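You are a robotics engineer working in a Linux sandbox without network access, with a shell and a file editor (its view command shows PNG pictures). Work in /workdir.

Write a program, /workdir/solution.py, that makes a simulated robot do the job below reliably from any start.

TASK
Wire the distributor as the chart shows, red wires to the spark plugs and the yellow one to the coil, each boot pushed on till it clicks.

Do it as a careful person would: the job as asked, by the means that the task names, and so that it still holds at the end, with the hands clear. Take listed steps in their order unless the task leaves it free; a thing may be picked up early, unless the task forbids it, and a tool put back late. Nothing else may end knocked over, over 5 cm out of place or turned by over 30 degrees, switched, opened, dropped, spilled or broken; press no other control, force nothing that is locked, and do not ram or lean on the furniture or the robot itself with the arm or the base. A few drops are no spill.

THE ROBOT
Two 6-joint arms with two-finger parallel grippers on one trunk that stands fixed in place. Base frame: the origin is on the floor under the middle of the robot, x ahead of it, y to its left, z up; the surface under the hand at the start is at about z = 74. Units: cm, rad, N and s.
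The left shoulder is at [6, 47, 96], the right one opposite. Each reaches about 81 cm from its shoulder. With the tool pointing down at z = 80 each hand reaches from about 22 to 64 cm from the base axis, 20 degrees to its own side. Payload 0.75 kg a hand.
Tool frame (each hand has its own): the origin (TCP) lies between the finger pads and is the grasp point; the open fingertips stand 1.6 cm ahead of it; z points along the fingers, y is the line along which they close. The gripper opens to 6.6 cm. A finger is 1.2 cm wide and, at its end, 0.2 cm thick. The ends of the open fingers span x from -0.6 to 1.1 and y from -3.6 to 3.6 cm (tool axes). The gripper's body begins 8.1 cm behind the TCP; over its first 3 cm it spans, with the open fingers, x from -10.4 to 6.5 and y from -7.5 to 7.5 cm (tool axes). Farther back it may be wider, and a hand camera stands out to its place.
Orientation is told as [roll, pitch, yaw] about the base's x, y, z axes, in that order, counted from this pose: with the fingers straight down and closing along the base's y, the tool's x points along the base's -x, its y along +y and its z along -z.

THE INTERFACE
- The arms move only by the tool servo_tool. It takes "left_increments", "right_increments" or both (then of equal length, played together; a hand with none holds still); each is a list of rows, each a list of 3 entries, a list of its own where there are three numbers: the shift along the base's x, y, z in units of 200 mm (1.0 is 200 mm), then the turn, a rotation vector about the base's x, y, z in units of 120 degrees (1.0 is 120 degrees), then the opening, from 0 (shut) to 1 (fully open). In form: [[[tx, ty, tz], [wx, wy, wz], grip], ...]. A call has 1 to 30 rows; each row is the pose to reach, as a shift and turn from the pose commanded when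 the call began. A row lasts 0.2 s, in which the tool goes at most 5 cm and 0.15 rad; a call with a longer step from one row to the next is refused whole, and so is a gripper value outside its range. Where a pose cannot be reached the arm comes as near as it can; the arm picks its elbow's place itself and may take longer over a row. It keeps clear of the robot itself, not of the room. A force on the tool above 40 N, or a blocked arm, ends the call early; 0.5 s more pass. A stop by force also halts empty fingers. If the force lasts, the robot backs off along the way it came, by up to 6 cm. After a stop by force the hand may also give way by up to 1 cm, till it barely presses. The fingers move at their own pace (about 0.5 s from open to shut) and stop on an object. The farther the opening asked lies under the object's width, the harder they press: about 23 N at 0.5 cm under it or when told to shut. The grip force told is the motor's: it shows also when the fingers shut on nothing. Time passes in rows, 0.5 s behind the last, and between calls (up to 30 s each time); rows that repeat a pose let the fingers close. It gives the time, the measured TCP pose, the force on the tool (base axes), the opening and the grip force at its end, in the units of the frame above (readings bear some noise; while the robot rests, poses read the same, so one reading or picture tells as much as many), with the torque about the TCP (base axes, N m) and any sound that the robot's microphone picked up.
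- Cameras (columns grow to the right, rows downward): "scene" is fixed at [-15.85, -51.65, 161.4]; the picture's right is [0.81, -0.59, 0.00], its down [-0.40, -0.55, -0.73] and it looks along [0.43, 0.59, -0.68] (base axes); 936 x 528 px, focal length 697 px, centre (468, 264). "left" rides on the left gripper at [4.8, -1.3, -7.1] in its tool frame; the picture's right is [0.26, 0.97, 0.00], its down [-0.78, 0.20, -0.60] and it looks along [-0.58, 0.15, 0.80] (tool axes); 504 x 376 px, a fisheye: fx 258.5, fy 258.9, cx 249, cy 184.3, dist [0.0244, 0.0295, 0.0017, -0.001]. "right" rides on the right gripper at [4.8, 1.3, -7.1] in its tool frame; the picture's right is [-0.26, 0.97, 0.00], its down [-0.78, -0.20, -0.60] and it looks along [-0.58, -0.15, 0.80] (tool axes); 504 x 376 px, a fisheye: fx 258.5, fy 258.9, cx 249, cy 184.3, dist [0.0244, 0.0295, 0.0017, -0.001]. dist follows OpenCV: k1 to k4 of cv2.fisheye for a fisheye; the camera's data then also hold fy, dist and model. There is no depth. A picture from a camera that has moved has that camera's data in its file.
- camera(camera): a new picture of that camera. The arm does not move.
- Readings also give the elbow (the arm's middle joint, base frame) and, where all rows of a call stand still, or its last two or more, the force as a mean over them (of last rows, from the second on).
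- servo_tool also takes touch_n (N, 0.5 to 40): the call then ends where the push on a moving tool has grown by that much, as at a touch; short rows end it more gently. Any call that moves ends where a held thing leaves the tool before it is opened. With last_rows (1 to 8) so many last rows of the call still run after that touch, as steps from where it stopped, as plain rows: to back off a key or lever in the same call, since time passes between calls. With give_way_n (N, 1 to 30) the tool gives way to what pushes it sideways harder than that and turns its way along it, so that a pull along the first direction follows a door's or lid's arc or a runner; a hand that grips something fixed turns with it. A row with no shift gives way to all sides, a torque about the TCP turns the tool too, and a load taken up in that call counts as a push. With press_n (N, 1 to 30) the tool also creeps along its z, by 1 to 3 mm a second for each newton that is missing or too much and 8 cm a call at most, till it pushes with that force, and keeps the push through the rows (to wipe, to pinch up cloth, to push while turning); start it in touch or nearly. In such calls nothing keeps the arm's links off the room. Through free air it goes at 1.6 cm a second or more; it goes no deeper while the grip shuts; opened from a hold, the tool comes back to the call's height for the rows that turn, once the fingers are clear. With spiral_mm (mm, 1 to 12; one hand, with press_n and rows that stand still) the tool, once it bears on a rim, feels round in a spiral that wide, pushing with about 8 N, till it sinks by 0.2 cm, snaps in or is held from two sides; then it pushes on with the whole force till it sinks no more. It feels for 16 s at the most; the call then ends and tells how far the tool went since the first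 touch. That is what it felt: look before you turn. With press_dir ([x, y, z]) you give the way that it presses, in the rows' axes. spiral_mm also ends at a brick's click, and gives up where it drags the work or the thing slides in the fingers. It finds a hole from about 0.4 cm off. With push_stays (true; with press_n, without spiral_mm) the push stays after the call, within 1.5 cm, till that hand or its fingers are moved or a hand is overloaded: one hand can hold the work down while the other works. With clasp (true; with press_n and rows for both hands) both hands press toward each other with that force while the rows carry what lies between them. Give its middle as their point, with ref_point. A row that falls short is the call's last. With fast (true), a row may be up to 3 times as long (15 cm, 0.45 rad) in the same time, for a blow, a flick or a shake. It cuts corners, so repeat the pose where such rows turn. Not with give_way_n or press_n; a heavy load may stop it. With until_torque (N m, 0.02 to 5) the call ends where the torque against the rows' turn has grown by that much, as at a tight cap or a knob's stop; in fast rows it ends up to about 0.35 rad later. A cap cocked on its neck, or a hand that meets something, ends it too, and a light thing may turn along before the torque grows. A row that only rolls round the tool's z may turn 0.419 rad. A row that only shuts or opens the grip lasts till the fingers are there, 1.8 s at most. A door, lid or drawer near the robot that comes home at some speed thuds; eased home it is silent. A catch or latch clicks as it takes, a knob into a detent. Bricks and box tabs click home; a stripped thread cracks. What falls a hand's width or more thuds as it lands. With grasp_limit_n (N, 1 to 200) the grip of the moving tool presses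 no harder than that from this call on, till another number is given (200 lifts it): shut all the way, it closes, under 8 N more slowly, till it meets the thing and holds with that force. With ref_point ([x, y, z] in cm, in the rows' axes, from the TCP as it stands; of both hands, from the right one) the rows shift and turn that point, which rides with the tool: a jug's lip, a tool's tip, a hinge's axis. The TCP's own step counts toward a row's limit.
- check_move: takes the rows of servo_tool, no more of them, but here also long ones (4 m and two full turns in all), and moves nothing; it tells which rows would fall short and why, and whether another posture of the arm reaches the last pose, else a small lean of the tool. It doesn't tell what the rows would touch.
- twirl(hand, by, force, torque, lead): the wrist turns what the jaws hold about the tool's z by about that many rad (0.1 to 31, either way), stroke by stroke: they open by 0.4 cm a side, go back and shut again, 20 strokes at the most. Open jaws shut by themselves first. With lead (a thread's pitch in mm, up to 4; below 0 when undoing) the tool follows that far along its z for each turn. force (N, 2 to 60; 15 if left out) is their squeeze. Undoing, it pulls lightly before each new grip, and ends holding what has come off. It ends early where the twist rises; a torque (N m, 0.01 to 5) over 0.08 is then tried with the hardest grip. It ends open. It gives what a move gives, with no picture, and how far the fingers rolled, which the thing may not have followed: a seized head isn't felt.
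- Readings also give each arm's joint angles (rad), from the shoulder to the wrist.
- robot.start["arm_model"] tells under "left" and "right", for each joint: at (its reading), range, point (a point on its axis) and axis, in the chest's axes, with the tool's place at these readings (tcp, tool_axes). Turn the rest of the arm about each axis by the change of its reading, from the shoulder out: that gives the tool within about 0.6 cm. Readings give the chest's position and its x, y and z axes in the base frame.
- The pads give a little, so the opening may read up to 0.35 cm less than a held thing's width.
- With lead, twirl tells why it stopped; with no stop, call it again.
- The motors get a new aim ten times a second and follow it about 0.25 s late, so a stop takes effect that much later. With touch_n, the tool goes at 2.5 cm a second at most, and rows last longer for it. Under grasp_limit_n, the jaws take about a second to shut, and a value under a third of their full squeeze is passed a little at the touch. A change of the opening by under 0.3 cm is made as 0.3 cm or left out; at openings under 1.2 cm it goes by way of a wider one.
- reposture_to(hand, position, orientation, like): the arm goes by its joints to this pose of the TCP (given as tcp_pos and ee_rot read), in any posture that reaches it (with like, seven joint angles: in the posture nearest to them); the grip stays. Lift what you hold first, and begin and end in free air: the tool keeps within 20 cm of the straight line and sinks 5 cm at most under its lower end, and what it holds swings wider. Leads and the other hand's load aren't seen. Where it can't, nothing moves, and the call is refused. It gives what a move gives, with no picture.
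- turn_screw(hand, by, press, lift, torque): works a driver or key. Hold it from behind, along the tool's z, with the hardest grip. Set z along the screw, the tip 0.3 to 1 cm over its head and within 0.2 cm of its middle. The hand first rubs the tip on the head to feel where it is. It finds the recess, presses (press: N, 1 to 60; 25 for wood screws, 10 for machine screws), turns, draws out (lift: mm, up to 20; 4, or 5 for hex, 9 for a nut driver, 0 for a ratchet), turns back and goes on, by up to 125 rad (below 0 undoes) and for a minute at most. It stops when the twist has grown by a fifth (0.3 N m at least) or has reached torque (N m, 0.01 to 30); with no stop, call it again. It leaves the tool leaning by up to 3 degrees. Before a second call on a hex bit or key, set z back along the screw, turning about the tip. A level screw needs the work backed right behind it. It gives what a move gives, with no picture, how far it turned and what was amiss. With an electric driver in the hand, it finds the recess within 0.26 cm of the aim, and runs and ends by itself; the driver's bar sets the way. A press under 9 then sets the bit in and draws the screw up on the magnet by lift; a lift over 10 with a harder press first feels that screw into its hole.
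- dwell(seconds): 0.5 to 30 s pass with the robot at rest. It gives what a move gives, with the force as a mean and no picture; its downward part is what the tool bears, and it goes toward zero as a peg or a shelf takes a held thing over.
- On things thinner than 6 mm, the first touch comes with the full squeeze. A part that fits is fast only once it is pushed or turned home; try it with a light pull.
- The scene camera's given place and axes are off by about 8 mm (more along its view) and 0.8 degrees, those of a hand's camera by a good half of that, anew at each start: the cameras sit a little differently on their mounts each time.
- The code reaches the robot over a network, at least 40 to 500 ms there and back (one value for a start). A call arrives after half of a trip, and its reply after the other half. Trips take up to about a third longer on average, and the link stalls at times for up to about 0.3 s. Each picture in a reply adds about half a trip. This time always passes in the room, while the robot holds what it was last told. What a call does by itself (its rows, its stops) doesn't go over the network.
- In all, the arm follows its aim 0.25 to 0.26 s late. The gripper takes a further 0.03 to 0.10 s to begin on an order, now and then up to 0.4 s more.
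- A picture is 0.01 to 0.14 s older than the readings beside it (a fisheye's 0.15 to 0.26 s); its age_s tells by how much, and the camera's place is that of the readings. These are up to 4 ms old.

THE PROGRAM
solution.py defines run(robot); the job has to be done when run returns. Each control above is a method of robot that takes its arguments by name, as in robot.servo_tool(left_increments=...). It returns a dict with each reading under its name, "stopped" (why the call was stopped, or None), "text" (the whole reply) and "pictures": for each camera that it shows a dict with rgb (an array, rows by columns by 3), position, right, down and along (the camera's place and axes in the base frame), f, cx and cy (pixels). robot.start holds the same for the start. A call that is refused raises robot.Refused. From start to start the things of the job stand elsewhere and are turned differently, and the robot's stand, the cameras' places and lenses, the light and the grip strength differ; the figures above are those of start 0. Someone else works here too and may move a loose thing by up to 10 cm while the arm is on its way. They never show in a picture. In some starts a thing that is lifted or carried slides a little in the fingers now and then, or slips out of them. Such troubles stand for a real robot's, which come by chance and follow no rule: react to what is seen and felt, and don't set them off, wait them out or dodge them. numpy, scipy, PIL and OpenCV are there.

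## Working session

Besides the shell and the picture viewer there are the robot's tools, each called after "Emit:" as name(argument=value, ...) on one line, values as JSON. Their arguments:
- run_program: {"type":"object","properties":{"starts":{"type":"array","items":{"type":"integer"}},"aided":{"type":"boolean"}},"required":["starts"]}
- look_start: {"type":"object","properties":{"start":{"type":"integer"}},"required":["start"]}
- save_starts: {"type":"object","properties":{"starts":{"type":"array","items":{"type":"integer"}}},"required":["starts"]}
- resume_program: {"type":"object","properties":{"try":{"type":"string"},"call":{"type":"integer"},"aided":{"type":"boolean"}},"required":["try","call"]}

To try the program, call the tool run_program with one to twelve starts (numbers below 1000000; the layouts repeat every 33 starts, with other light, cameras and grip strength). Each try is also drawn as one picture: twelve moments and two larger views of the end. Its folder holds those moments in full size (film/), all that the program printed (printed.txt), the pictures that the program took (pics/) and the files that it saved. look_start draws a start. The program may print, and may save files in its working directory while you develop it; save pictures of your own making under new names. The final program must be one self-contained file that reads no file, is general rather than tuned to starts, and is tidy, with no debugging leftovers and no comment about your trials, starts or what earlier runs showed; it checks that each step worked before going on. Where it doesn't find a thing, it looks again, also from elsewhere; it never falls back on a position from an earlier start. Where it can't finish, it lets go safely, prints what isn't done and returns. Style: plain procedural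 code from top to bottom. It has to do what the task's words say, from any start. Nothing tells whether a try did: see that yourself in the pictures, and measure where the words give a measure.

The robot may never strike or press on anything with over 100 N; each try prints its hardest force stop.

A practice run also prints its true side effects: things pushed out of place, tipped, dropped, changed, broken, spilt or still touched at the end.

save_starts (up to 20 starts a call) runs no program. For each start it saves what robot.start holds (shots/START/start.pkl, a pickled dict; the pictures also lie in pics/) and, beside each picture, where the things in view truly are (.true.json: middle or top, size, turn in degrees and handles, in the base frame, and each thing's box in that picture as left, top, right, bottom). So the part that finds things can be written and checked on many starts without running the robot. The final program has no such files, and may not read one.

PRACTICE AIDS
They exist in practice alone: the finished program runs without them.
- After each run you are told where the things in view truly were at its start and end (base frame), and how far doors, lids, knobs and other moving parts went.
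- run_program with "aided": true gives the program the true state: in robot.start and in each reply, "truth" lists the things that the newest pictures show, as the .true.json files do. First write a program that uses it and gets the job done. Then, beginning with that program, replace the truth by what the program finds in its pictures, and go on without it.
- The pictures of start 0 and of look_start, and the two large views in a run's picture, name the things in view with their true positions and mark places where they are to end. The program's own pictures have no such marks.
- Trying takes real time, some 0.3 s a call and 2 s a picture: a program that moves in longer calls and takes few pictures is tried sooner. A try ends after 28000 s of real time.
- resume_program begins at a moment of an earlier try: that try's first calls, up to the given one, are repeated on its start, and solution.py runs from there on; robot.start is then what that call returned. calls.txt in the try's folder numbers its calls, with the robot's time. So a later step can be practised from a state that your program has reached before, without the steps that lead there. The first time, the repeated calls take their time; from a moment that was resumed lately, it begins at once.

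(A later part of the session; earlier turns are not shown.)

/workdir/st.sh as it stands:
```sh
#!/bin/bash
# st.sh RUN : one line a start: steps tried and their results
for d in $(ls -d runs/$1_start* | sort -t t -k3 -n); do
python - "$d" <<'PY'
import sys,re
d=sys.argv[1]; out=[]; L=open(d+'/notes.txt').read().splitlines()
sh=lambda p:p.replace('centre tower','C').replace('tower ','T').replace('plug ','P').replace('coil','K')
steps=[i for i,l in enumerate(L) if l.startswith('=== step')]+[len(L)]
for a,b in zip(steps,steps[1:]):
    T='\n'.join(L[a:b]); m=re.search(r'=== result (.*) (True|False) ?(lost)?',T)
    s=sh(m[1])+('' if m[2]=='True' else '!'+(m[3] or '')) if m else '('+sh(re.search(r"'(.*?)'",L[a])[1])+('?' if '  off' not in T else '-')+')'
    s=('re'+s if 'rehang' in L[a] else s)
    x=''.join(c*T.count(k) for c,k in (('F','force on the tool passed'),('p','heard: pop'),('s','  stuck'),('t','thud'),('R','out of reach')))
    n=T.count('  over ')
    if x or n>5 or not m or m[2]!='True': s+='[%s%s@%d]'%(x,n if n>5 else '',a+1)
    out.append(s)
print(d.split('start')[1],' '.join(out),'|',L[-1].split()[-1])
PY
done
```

Emit:
run_program(starts=[27,99,100,101,104,108,114,116,122,128,130,131], aided=true)

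```text
start 27: the program ran to its end; ended at 2291 s after 1066 calls; force stops 4, the hardest at 40 N; side effects: none; picture: runs/026_start27/film.png
truly, at the start (base frame, cm): red plug wire middle [40.1, 33.4, 74.4]; red boot middle [26.0, 28.1, 74.9], turned -79.0 degrees; red boot middle [55.2, 33.9, 74.9], turned -79.0 degrees; red plug wire middle [39.7, 41.3, 74.4]; red boot middle [24.7, 39.2, 74.9], turned -91.0 degrees; red boot middle [54.5, 38.6, 74.9], turned -91.0 degrees; red plug wire middle [42.4, 50.9, 74.4]; red boot middle [27.4, 52.0, 74.9], turned -103.0 degrees; red boot middle [56.4, 45.1, 74.9], turned -103.0 degrees; red plug wire middle [41.9, -16.9, 74.4]; red boot middle [27.0, -14.2, 74.9], turned -91.0 degrees; red boot middle [56.8, -14.6, 74.9], turned -91.0 degrees; yellow coil wire middle [56.7, -23.1, 74.4]; yellow boot middle [41.9, -26.0, 74.9], turned -70.0 degrees; yellow boot middle [69.8, -15.6, 74.9], turned -70.0 degrees
truly, at the end (base frame, cm): red plug wire middle [40.6, 11.6, 93.8]; red boot middle [33.9, 7.3, 86.9], turned -69.0 degrees; red boot middle [47.7, 14.1, 85.5], turned 90.0 degrees; red plug wire middle [39.7, 7.2, 91.4]; red boot middle [38.8, 12.7, 87.0], turned 74.0 degrees; red boot middle [47.7, 6.0, 85.5], turned -3.0 degrees; red plug wire middle [39.7, 19.0, 93.4]; red boot middle [33.9, 12.6, 86.9], turned -91.0 degrees; red boot middle [47.7, 22.0, 85.5], turned -17.0 degrees; red plug wire middle [42.4, -0.2, 92.3]; red boot middle [39.1, 7.3, 87.0], turned -74.0 degrees; red boot middle [48.0, -2.0, 85.6], turned -150.0 degrees; yellow coil wire middle [37.8, 5.6, 95.3]; yellow boot middle [37.3, 11.4, 87.8], turned -7.0 degrees; yellow boot middle [36.0, -2.5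, 87.9], turned 102.0 degrees
Not done: no boot on the centre tower

start 99: the program ran to its end; ended at 662 s after 347 calls; force stops 0; side effects: none; picture: runs/026_start99/film.png
truly, at the start (base frame, cm): red plug wire middle [40.1, 42.0, 74.4]; red boot middle [25.4, 38.8, 74.9], turned -87.0 degrees; red boot middle [55.1, 40.3, 74.9], turned -87.0 degrees; red plug wire middle [39.0, 47.4, 74.4]; red boot middle [24.4, 43.7, 74.9], turned -85.0 degrees; red boot middle [54.1, 46.2, 74.9], turned -85.0 degrees; red plug wire middle [35.9, 53.3, 74.4]; red boot middle [21.3, 49.6, 74.9], turned -85.0 degrees; red boot middle [51.0, 52.2, 74.9], turned -85.0 degrees; red plug wire middle [48.5, -12.7, 75.0]; red boot middle [33.6, -14.8, 74.9], turned -74.0 degrees; red boot middle [62.3, -6.6, 74.9], turned -75.0 degrees; yellow coil wire middle [41.5, -17.2, 74.4]; yellow boot middle [26.5, -18.5, 74.9], turned -76.0 degrees; yellow boot middle [55.3, -11.2, 74.9], turned -76.0 degrees; float middle [40.0, -77.5, 75.4], turned -90.0 degrees
truly, at the end (base frame, cm): red plug wire middle [38.2, 14.2, 94.6]; red boot middle [42.7, 11.0, 85.5], turned -38.0 degrees; red boot middle [34.0, 17.6, 86.9], turned 126.0 degrees; red plug wire middle [34.8, 17.6, 93.5]; red boot middle [28.9, 12.4, 86.9], turned -65.0 degrees; red boot middle [42.7, 19.0, 85.5], turned -4.0 degrees; red plug wire middle [35.4, 23.2, 93.6]; red boot middle [28.9, 17.6, 86.9], turned -88.0 degrees; red boot middle [42.7, 27.0, 85.5], turned 44.0 degrees; red plug wire middle [38.0, 6.1, 93.9]; red boot middle [34.1, 12.4, 86.9], turned -67.0 degrees; red boot middle [42.7, 3.0, 85.5], turned 135.0 degrees; yellow coil wire middle [31.5, 9.0, 96.2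]; yellow boot middle [31.5, 15.0, 88.1], turned -80.0 degrees; yellow boot middle [31.0, 2.5, 87.9], turned 109.0 degrees; booster middle [30.5, -77.5, 75.8], turned -20.0 degrees

start 100: the program ran to its end; ended at 1076 s after 517 calls; force stops 0; side effects: none; picture: runs/026_start100/film.png
truly, at the start (base frame, cm): red plug wire middle [43.1, 22.1, 74.4]; red boot middle [28.0, 22.3, 74.9], turned -100.0 degrees; red boot middle [57.4, 17.2, 74.9], turned -100.0 degrees; red plug wire middle [40.1, 29.0, 74.4]; red boot middle [25.2, 27.1, 74.9], turned -92.0 degrees; red boot middle [55.0, 26.0, 74.9], turned -92.0 degrees; red plug wire middle [41.1, 40.1, 74.4]; red boot middle [26.1, 39.6, 74.9], turned -97.0 degrees; red boot middle [55.6, 35.8, 74.9], turned -97.0 degrees; red plug wire middle [48.2, -24.8, 74.4]; red boot middle [33.1, -25.4, 74.9], turned -79.0 degrees; red boot middle [62.3, -19.5, 74.9], turned -79.0 degrees; yellow coil wire middle [43.0, -35.7, 74.4]; yellow boot middle [28.0, -37.9, 74.9], turned -72.0 degrees; yellow boot middle [56.4, -28.8, 74.9], turned -72.0 degrees; wiring chart middle [71.6, 26.0, 87.3], turned -92.0 degrees
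truly, at the end (base frame, cm): red plug wire middle [35.4, 8.1, 93.6]; red boot middle [28.9, 2.6, 86.9], turned -60.0 degrees; red boot middle [42.7, 12.0, 85.5], turned 93.0 degrees; red plug wire middle [35.9, 1.5, 93.9]; red boot middle [28.9, -2.7, 86.9], turned -86.0 degrees; red boot middle [42.7, 4.1, 85.6], turned 81.0 degrees; red plug wire middle [38.3, -1.4, 94.5]; red boot middle [34.1, 2.6, 86.9], turned 111.0 degrees; red boot middle [42.7, -4.1, 85.5], turned -77.0 degrees; red plug wire middle [36.6, -9.1, 93.7]; red boot middle [34.1, -2.6, 86.9], turned -123.0 degrees; red boot middle [42.7, -12.0, 85.5], turned -177.0 degrees; yellow coil wire middle [30.3, -6.5, 96.1]; yellow boot middle [31.5, 0.0, 88.1], turned -117.0 degrees; yellow boot middle [31.0, -12.6, 87.9], turned 102.0 degrees

start 101: the program ran to its end; ended at 771 s after 395 calls; force stops 0; side effects: none; picture: runs/026_start101/film.png
truly, at the start (base frame, cm): red plug wire middle [40.3, 31.5, 74.4]; red boot middle [25.8, 27.5, 74.9], turned -84.0 degrees; red boot middle [55.5, 30.8, 74.9], turned -83.0 degrees; red plug wire middle [41.1, 38.5, 74.4]; red boot middle [27.1, 32.7, 74.9], turned -77.0 degrees; red boot middle [56.1, 39.5, 74.9], turned -77.0 degrees; red plug wire middle [42.8, 45.5, 74.4]; red boot middle [28.0, 42.4, 74.9], turned -87.0 degrees; red boot middle [57.8, 43.8, 74.9], turned -87.0 degrees; red plug wire middle [48.6, -12.5, 74.4]; red boot middle [33.5, -11.3, 74.9], turned -85.0 degrees; red boot middle [63.2, -8.7, 74.9], turned -85.0 degrees; yellow coil wire middle [40.5, -23.2, 74.4]; yellow boot middle [26.7, -17.2, 74.9], turned -104.0 degrees; yellow boot middle [55.6, -24.5, 74.9], turned -104.0 degrees
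truly, at the end (base frame, cm): red plug wire middle [39.9, 12.6, 93.6]; red boot middle [34.0, 7.4, 86.9], turned -60.0 degrees; red boot middle [47.7, 13.9, 85.6], turned -31.0 degrees; red plug wire middle [42.1, 7.4, 94.1]; red boot middle [39.0, 12.6, 87.0], turned 107.0 degrees; red boot middle [47.8, 6.0, 85.5], turned -5.0 degrees; red plug wire middle [40.0, 18.8, 93.4]; red boot middle [34.0, 12.6, 86.9], turned -77.0 degrees; red boot middle [47.8, 21.9, 85.5], turned -8.0 degrees; red plug wire middle [43.7, 2.5, 94.4]; red boot middle [39.1, 7.5, 86.9], turned -53.0 degrees; red boot middle [47.7, -2.0, 85.5], turned 133.0 degrees; yellow coil wire middle [35.8, 3.8, 96.1]; yellow boot middle [36.6, 10.1, 88.1], turned -87.0 degrees; yellow boot middle [36.0, -2.6, 87.9], turned 121.0 degrees

start 104: the program ran to its end; ended at 1021 s after 437 calls; force stops 2, the hardest at 53 N; side effects: none; picture: runs/026_start104/film.png
truly, at the start (base frame, cm): red plug wire middle [36.0, 35.1, 74.4]; red boot middle [20.9, 34.6, 74.9], turned -97.0 degrees; red boot middle [50.5, 30.7, 74.9], turned -98.0 degrees; red plug wire middle [35.8, 42.4, 74.4]; red boot middle [21.1, 39.1, 74.9], turned -86.0 degrees; red boot middle [50.8, 41.0, 74.9], turned -86.0 degrees; red plug wire middle [34.9, 52.1, 74.4]; red boot middle [19.8, 51.3, 74.9], turned -96.0 degrees; red boot middle [49.5, 48.1, 74.9], turned -96.0 degrees; red plug wire middle [36.7, -14.0, 74.4]; red boot middle [21.7, -11.9, 74.9], turned -89.0 degrees; red boot middle [51.5, -11.2, 74.9], turned -89.0 degrees; yellow coil wire middle [40.3, -25.4, 74.4]; yellow boot middle [25.4, -27.9, 74.9], turned -71.0 degrees; yellow boot middle [53.6, -18.4, 74.9],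 turned -71.0 degrees; wiring chart middle [69.4, 45.0, 87.3], turned -83.0 degrees
truly, at the end (base frame, cm): red plug wire middle [39.2, 10.3, 94.5]; red boot middle [42.7, 6.0, 85.5], turned -48.0 degrees; red boot middle [34.1, 12.6, 86.9], turned 152.0 degrees; red plug wire middle [38.9, 2.4, 94.4]; red boot middle [42.7, -2.0, 85.5], turned -78.0 degrees; red boot middle [34.1, 7.4, 86.9], turned 96.0 degrees; red plug wire middle [35.5, 12.1, 93.8]; red boot middle [28.9, 7.4, 86.9], turned -147.0 degrees; red boot middle [42.7, 14.0, 85.5], turned -31.0 degrees; red plug wire middle [47.4, -6.3, 80.5]; red boot middle [39.4, 6.4, 83.3], turned -111.0 degrees; red boot middle [56.8, -16.9, 75.0], turned -135.0 degrees; yellow coil wire middle [31.8, 3.3, 96.2]; yellow boot middle [31.5, 10.0, 88.1], turned -88.0 degrees; yellow boot middle [31.0, -2.5, 87.9], turned 90.0 degrees; wiring chart middle [69.4, 45.0, 87.3], turned -83.0 degrees
Not done: no boot on the tower 1
Not done: no boot on the plug 1

start 108: the program ran to its end; ended at 848 s after 422 calls; force stops 2, the hardest at 40 N; side effects: none; picture: runs/026_start108/film.png
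truly, at the start (base frame, cm): red plug wire middle [46.1, 29.0, 74.4]; red boot middle [31.3, 26.5, 74.9], turned -90.0 degrees; red boot middle [61.1, 26.7, 74.9], turned -90.0 degrees; red plug wire middle [45.5, 36.3, 74.4]; red boot middle [30.5, 35.2, 74.9], turned -95.0 degrees; red boot middle [60.2, 32.6, 74.9], turned -95.0 degrees; red plug wire middle [45.4, 40.8, 74.4]; red boot middle [30.3, 40.3, 74.9], turned -97.0 degrees; red boot middle [59.8, 36.5, 74.9], turned -97.0 degrees; red plug wire middle [45.1, -20.2, 74.4]; red boot middle [30.4, -16.5, 74.9], turned -95.0 degrees; red boot middle [60.1, -19.1, 74.9], turned -95.0 degrees; yellow coil wire middle [46.2, -31.3, 74.4]; yellow boot middle [31.1, -32.3, 74.9], turned -77.0 degrees; yellow boot middle [60.1, -25.5, 74.9], turned -77.0 degrees
truly, at the end (base frame, cm): red plug wire middle [44.7, 7.8, 93.4]; red boot middle [38.9, 2.4, 86.9], turned -66.0 degrees; red boot middle [52.7, 9.1, 85.5], turned -17.0 degrees; red plug wire middle [46.1, 4.4, 89.8]; red boot middle [52.8, 0.9, 85.5], turned -74.0 degrees; red boot middle [43.9, 7.7, 87.0], turned 20.0 degrees; red plug wire middle [44.6, 14.1, 93.3]; red boot middle [38.9, 7.6, 86.9], turned -67.0 degrees; red boot middle [52.7, 17.0, 85.5], turned -15.0 degrees; red plug wire middle [47.2, -3.5, 94.1]; red boot middle [44.1, 2.5, 86.9], turned -92.0 degrees; red boot middle [52.7, -7.0, 85.5], turned 144.0 degrees; yellow coil wire middle [41.2, -1.6, 96.2]; yellow boot middle [41.5, 5.0, 88.1], turned -101.0 degrees; yellow boot middle [41.0, -7.5, 87.9], turned 92.0 degrees

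start 114: the program ran to its end; ended at 806 s after 392 calls; force stops 0; side effects: none; picture: runs/026_start114/film.png
truly, at the start (base frame, cm): red plug wire middle [49.0, 26.7, 74.4]; red boot middle [34.0, 25.1, 74.9], turned -93.0 degrees; red boot middle [63.7, 23.5, 74.9], turned -93.0 degrees; red plug wire middle [47.1, 31.3, 74.4]; red boot middle [32.1, 30.2, 74.9], turned -95.0 degrees; red boot middle [61.7, 27.6, 74.9], turned -95.0 degrees; red plug wire middle [47.5, 41.9, 74.4]; red boot middle [32.7, 39.3, 74.9], turned -89.0 degrees; red boot middle [62.5, 39.7, 74.9], turned -89.0 degrees; red plug wire middle [56.8, -21.4, 74.4]; red boot middle [41.9, -23.9, 74.9], turned -71.0 degrees; red boot middle [70.1, -14.3, 74.9], turned -71.0 degrees; yellow coil wire middle [55.9, -29.3, 74.4]; yellow boot middle [40.9, -30.8, 74.9], turned -75.0 degrees; yellow boot middle [69.7, -23.0, 74.9], turned -75.0 degrees
truly, at the end (base frame, cm): red plug wire middle [45.0, 2.6, 93.5]; red boot middle [38.9, -2.6, 86.9], turned -86.0 degrees; red boot middle [52.7, 4.0, 85.5], turned -15.0 degrees; red plug wire middle [46.4, -2.1, 93.9]; red boot middle [52.7, -4.1, 85.6], turned 0.0 degrees; red boot middle [44.2, 2.7, 87.0], turned 27.0 degrees; red plug wire middle [44.7, 9.0, 93.3]; red boot middle [38.9, 2.6, 86.9], turned -74.0 degrees; red boot middle [52.7, 12.0, 85.5], turned -2.0 degrees; red plug wire middle [48.0, -8.1, 94.3]; red boot middle [44.1, -2.6, 86.9], turned -77.0 degrees; red boot middle [52.7, -12.0, 85.5], turned 129.0 degrees; yellow coil wire middle [41.0, -6.5, 96.2]; yellow boot middle [41.5, 0.0, 88.1], turned -106.0 degrees; yellow boot middle [41.0, -12.5, 87.9], turned 89.0 degrees

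start 116: the program ran to its end; ended at 784 s after 363 calls; force stops 0; side effects: none; picture: runs/026_start116/film.png
truly, at the start (base frame, cm): red plug wire middle [39.6, 37.2, 74.4]; red boot middle [24.8, 34.6, 74.9], turned -89.0 degrees; red boot middle [54.6, 35.1, 74.9], turned -89.0 degrees; red plug wire middle [47.3, 41.8, 74.4]; red boot middle [32.4, 39.8, 74.9], turned -92.0 degrees; red boot middle [62.2, 38.9, 74.9], turned -92.0 degrees; red plug wire middle [46.1, 52.3, 74.4]; red boot middle [31.1, 54.3, 74.9], turned -107.0 degrees; red boot middle [59.7, 45.7, 74.9], turned -107.0 degrees; red plug wire middle [48.2, -16.7, 75.0]; red boot middle [33.3, -15.7, 74.9], turned -86.0 degrees; red boot middle [63.0, -13.5, 74.9], turned -87.0 degrees; yellow coil wire middle [41.2, -17.7, 75.2]; yellow boot middle [26.6, -14.5, 75.0], turned -94.0 degrees; yellow boot middle [56.4, -16.6, 74.9], turned -94.0 degrees; wiring chart middle [77.4, 45.6, 87.3], turned -86.0 degrees
truly, at the end (base frame, cm): red plug wire middle [40.0, 12.4, 93.4]; red boot middle [33.9, 7.4, 86.9], turned -65.0 degrees; red boot middle [47.7, 14.1, 85.5], turned 79.0 degrees; red plug wire middle [41.8, 4.9, 90.5]; red boot middle [39.2, 12.4, 87.0], turned 98.0 degrees; red boot middle [47.7, 6.0, 85.5], turned -45.0 degrees; red plug wire middle [40.4, 18.3, 93.6]; red boot middle [33.9, 12.6, 86.9], turned -145.0 degrees; red boot middle [47.7, 22.0, 85.5], turned -19.0 degrees; red plug wire middle [42.9, 1.3, 93.9]; red boot middle [39.0, 7.4, 86.9], turned -54.0 degrees; red boot middle [47.8, -2.0, 85.6], turned 157.0 degrees; yellow coil wire middle [34.5, 2.5, 95.3]; yellow boot middle [36.5, 9.9, 88.3], turned -87.0 degrees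; yellow boot middle [36.0, -2.6, 87.9], turned 101.0 degrees

start 122: the program ran to its end; ended at 1062 s after 519 calls; force stops 0; side effects: none; picture: runs/026_start122/film.png
truly, at the start (base frame, cm): red plug wire middle [37.6, 30.8, 74.4]; red boot middle [22.7, 28.4, 74.9], turned -90.0 degrees; red boot middle [52.5, 28.5, 74.9], turned -90.0 degrees; red plug wire middle [37.2, 37.2, 74.4]; red boot middle [22.2, 35.7, 74.9], turned -93.0 degrees; red boot middle [51.9, 34.0, 74.9], turned -93.0 degrees; red plug wire middle [37.7, 45.7, 74.4]; red boot middle [23.3, 41.1, 74.9], turned -82.0 degrees; red boot middle [52.8, 45.5, 74.9], turned -82.0 degrees; red plug wire middle [44.4, -18.4, 74.4]; red boot middle [29.6, -14.0, 74.9], turned -92.0 degrees; red boot middle [59.6, -19.8, 74.9], turned -108.0 degrees; yellow coil wire middle [49.4, -19.2, 75.0]; yellow boot middle [39.1, -30.5, 74.9], turned 127.0 degrees; yellow boot middle [62.3, -11.2, 74.9], turned 133.0 degrees; wiring chart middle [68.4, 40.6, 87.3], turned -87.0 degrees
truly, at the end (base frame, cm): red plug wire middle [39.6, 3.9, 94.4]; red boot middle [34.1, 7.6, 86.9], turned 107.0 degrees; red boot middle [42.7, 0.8, 85.6], turned -133.0 degrees; red plug wire middle [35.1, 7.0, 93.7]; red boot middle [28.9, 2.4, 86.9], turned -85.0 degrees; red boot middle [42.7, 9.0, 85.5], turned 31.0 degrees; red plug wire middle [35.7, 12.9, 93.6]; red boot middle [28.9, 7.6, 86.9], turned -76.0 degrees; red boot middle [42.7, 17.0, 85.5], turned 81.0 degrees; red plug wire middle [39.6, -0.4, 93.8]; red boot middle [34.1, 2.4, 86.9], turned 7.0 degrees; red boot middle [42.7, -7.0, 85.5], turned 147.0 degrees; yellow coil wire middle [30.8, -1.5, 96.2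]; yellow boot middle [31.1, -7.6, 87.9], turned 131.0 degrees; yellow boot middle [31.5, 5.0, 88.1], turned -50.0 degrees; wiring chart middle [68.4, 40.6, 87.3], turned -87.0 degrees

start 128: the program ran to its end; ended at 822 s after 368 calls; force stops 0; side effects: none; picture: runs/026_start128/film.png
truly, at the start (base frame, cm): red plug wire middle [44.7, 23.7, 74.4]; red boot middle [29.9, 20.7, 74.9], turned -88.0 degrees; red boot middle [59.7, 21.8, 74.9], turned -88.0 degrees; red plug wire middle [44.5, 31.0, 74.4]; red boot middle [29.7, 28.2, 74.9], turned -88.0 degrees; red boot middle [59.5, 29.1, 74.9], turned -88.0 degrees; red plug wire middle [45.6, 40.5, 74.4]; red boot middle [32.2, 33.6, 74.9], turned -72.0 degrees; red boot middle [60.6, 42.8, 74.9], turned -72.0 degrees; red plug wire middle [45.2, -26.0, 74.4]; red boot middle [30.2, -27.1, 74.9], turned -77.0 degrees; red boot middle [58.8, -19.6, 74.9], turned -72.0 degrees; yellow coil wire middle [43.5, -24.3, 74.9]; yellow boot middle [30.5, -16.0, 74.9], turned -110.0 degrees; yellow boot middle [57.8, -29.8, 74.9], turned -125.0 degrees
truly, at the end (base frame, cm): red plug wire middle [44.9, 2.9, 93.5]; red boot middle [38.9, -2.6, 86.9], turned -75.0 degrees; red boot middle [52.7, 4.0, 85.5], turned -25.0 degrees; red plug wire middle [50.1, -1.1, 94.2]; red boot middle [52.7, -4.0, 85.5], turned -147.0 degrees; red boot middle [44.2, 2.7, 86.9], turned 28.0 degrees; red plug wire middle [44.5, 9.3, 93.2]; red boot middle [38.9, 2.6, 86.9], turned -59.0 degrees; red boot middle [52.7, 12.0, 85.5], turned -16.0 degrees; red plug wire middle [48.1, -8.1, 94.3]; red boot middle [44.1, -2.6, 86.9], turned -71.0 degrees; red boot middle [52.7, -12.1, 85.5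], turned 130.0 degrees; yellow coil wire middle [40.4, -7.0, 96.1]; yellow boot middle [41.0, -12.7, 88.0], turned 94.0 degrees; yellow boot middle [41.5, 0.1, 88.1], turned -90.0 degrees

start 130: the program ran to its end; ended at 661 s after 343 calls; force stops 0; side effects: none; picture: runs/026_start130/film.png
truly, at the start (base frame, cm): red plug wire middle [46.8, 25.4, 74.4]; red boot middle [31.8, 23.6, 74.9], turned -92.0 degrees; red boot middle [61.6, 22.4, 74.9], turned -92.0 degrees; red plug wire middle [47.1, 31.8, 74.4]; red boot middle [32.0, 31.1, 74.9], turned -96.0 degrees; red boot middle [61.6, 27.8, 74.9], turned -97.0 degrees; red plug wire middle [47.1, 42.8, 74.4]; red boot middle [32.0, 43.0, 74.9], turned -100.0 degrees; red boot middle [61.3, 37.9, 74.9], turned -100.0 degrees; red plug wire middle [53.1, -24.7, 74.4]; red boot middle [38.0, -23.5, 74.9], turned -85.0 degrees; red boot middle [67.7, -21.0, 74.9], turned -85.0 degrees; yellow coil wire middle [48.1, -35.7, 74.4]; yellow boot middle [33.1, -34.4, 74.9], turned -85.0 degrees; yellow boot middle [62.8, -32.1, 74.9], turned -85.0 degrees; wiring chart middle [77.4, 30.6, 87.3], turned -93.0 degrees
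truly, at the end (base frame, cm): red plug wire middle [44.9, 2.6, 93.5]; red boot middle [38.9, -2.6, 86.9], turned -70.0 degrees; red boot middle [52.7, 4.0, 85.5], turned -12.0 degrees; red plug wire middle [51.0, -1.0, 93.7]; red boot middle [52.7, -4.1, 85.5], turned -155.0 degrees; red boot middle [44.2, 2.7, 86.9], turned 48.0 degrees; red plug wire middle [45.8, 7.6, 93.8]; red boot middle [38.9, 2.6, 86.9], turned -150.0 degrees; red boot middle [52.7, 12.0, 85.5], turned 2.0 degrees; red plug wire middle [47.9, -8.1, 94.2]; red boot middle [44.1, -2.5, 86.9], turned -68.0 degrees; red boot middle [52.7, -12.0, 85.5], turned 145.0 degrees; yellow coil wire middle [40.8, -6.0, 96.2]; yellow boot middle [41.5, 0.0, 88.1], turned -94.0 degrees; yellow boot middle [41.0, -12.5, 87.9], turned 108.0 degrees

start 131: the program ran to its end; ended at 1172 s after 522 calls; force stops 4, the hardest at 40 N; side effects: none; picture: runs/026_start131/film.png
truly, at the start (base frame, cm): red plug wire middle [48.2, 23.7, 74.4]; red boot middle [33.2, 22.4, 74.9], turned -94.0 degrees; red boot middle [62.9, 20.2, 74.9], turned -94.0 degrees; red plug wire middle [40.1, 25.5, 75.2]; red boot middle [26.3, 19.7, 75.1], turned -81.0 degrees; red boot middle [55.2, 26.8, 75.0], turned -77.0 degrees; red plug wire middle [50.3, 40.5, 74.4]; red boot middle [35.5, 43.4, 74.9], turned -110.0 degrees; red boot middle [63.4, 33.1, 74.9], turned -110.0 degrees; red plug wire middle [48.2, -25.9, 74.4]; red boot middle [33.4, -22.7, 74.9], turned -93.0 degrees; red boot middle [63.2, -24.1, 74.9], turned -93.0 degrees; yellow coil wire middle [50.9, -32.5, 74.4]; yellow boot middle [35.8, -31.4, 74.9], turned -85.0 degrees; yellow boot middle [65.5, -28.7, 74.9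], turned -85.0 degrees
truly, at the end (base frame, cm): red plug wire middle [39.8, 2.7, 93.5]; red boot middle [33.9, -2.6, 86.9], turned -74.0 degrees; red boot middle [47.7, 4.0, 85.5], turned -16.0 degrees; red plug wire middle [42.9, -1.6, 94.4]; red boot middle [47.7, -4.1, 85.6], turned -78.0 degrees; red boot middle [39.1, 2.8, 87.0], turned 124.0 degrees; red plug wire middle [39.7, 9.3, 93.3]; red boot middle [33.9, 2.6, 86.9], turned -76.0 degrees; red boot middle [47.7, 12.1, 85.5], turned -7.0 degrees; red plug wire middle [43.8, -8.1, 94.4]; red boot middle [39.1, -2.6, 86.9], turned -74.0 degrees; red boot middle [47.7, -12.2, 85.6], turned 110.0 degrees; yellow coil wire middle [38.5, -4.8, 95.4]; yellow boot middle [36.6, 0.0, 88.1], turned 41.0 degrees; yellow boot middle [36.1, -12.5, 87.9], turned 115.0 degrees
```

```bash
cd /workdir; cp -r src src_v6; ls; ./st.sh 026 | sort -n; wc -l src/*.py
```

```text
build.py
dev
final_v5.py
mk.sh
mont.py
n.sh
nt.sh
pics
resume.json
rs.sh
runs
shots
show.py
solution.py
src
src_v1
src_v2
src_v3
src_v4
src_v5
src_v6
st.sh
start0
tmp_f.png
v
27 P3 T3 P4 (T4?)[@328] reP4[p@420] T4 C![24@559] C![FFFFsst24@767] C![ssR12@1009] C![t24@1186] C![FFFFssstR20@1403] K (C?)[@1738] reK[p@1814] (C-)[@1891] (C-)[@1918] (C-)[@1943] reK[p11@1968] (C-)[@2096] (C?)[@2164] reK[p@2235] (C-)[@2308] (C?)[@2359] T2 P2 P1 T1 | 1066
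99 P3 T3 T4 P4 K C T2 P2 T1 P1 | 347
100 T3[8@61] P3 T4 (P4?)[@352] reT4[p@445] P4 C K T2[6@728] (P2-)[@823] (P2-)[@846] (P2?)[@869] reT2[p@946] (P2-)[@1022] (P2-)[@1052] P2 T1 P1 | 517
101 P3 T3 T4 P4 K!lost[@402] K C T2!lost[@590] T2!lost[@638] T2 P2 T1 P1 | 395
104 P3 T3 T4![FFFFs@227] (T4-)[@340] T4 P4 C K P2 T2 (T1?)[@936] (T1?)[@1008] (T1?)[@1072] (T1?)[@1143] (T1?)[@1214] (T1?)[@1291] | 437
108 T3 P3 T4 (P4?)[@321] reT4[FFFFp@411] P4 C K T2 P2 T1 P1 | 422
114 T3 P3 aside (T4-)[@278] (T4-)[@318] T4 P4 C K T2 P2 T1 P1 | 392
116 T3!lost[t@61] T3 P3 P4 T4 K C T2 P2 P1 T1 | 363
122 T3 P3![sss9@151] (P3-)[@334] (P3?)[@378] reT3[p@457] P3 aside P4[t@675] T4 K C T2 P2 T1 P1 | 519
128 T3 P3 T4[t@226] P4 C![@383] C K T2 P2 T1 P1 | 368
130 T3 P3 T4 P4 K C T2 P2 P1 T1 | 343
131 T3 P3 T4 P4![FFsss10@340] P4![FFFFFFs@524] P4 K C T2 P2 (T1-)[@1017] (T1?)[@1071] (T1?)[@1131] T1 P1 | 522
  234 src/p1.py
  340 src/p2.py
  226 src/p3.py
  165 src/p4.py
  167 src/p5.py
  297 src/p6.py
  202 src/p7.py
 1631 total
```

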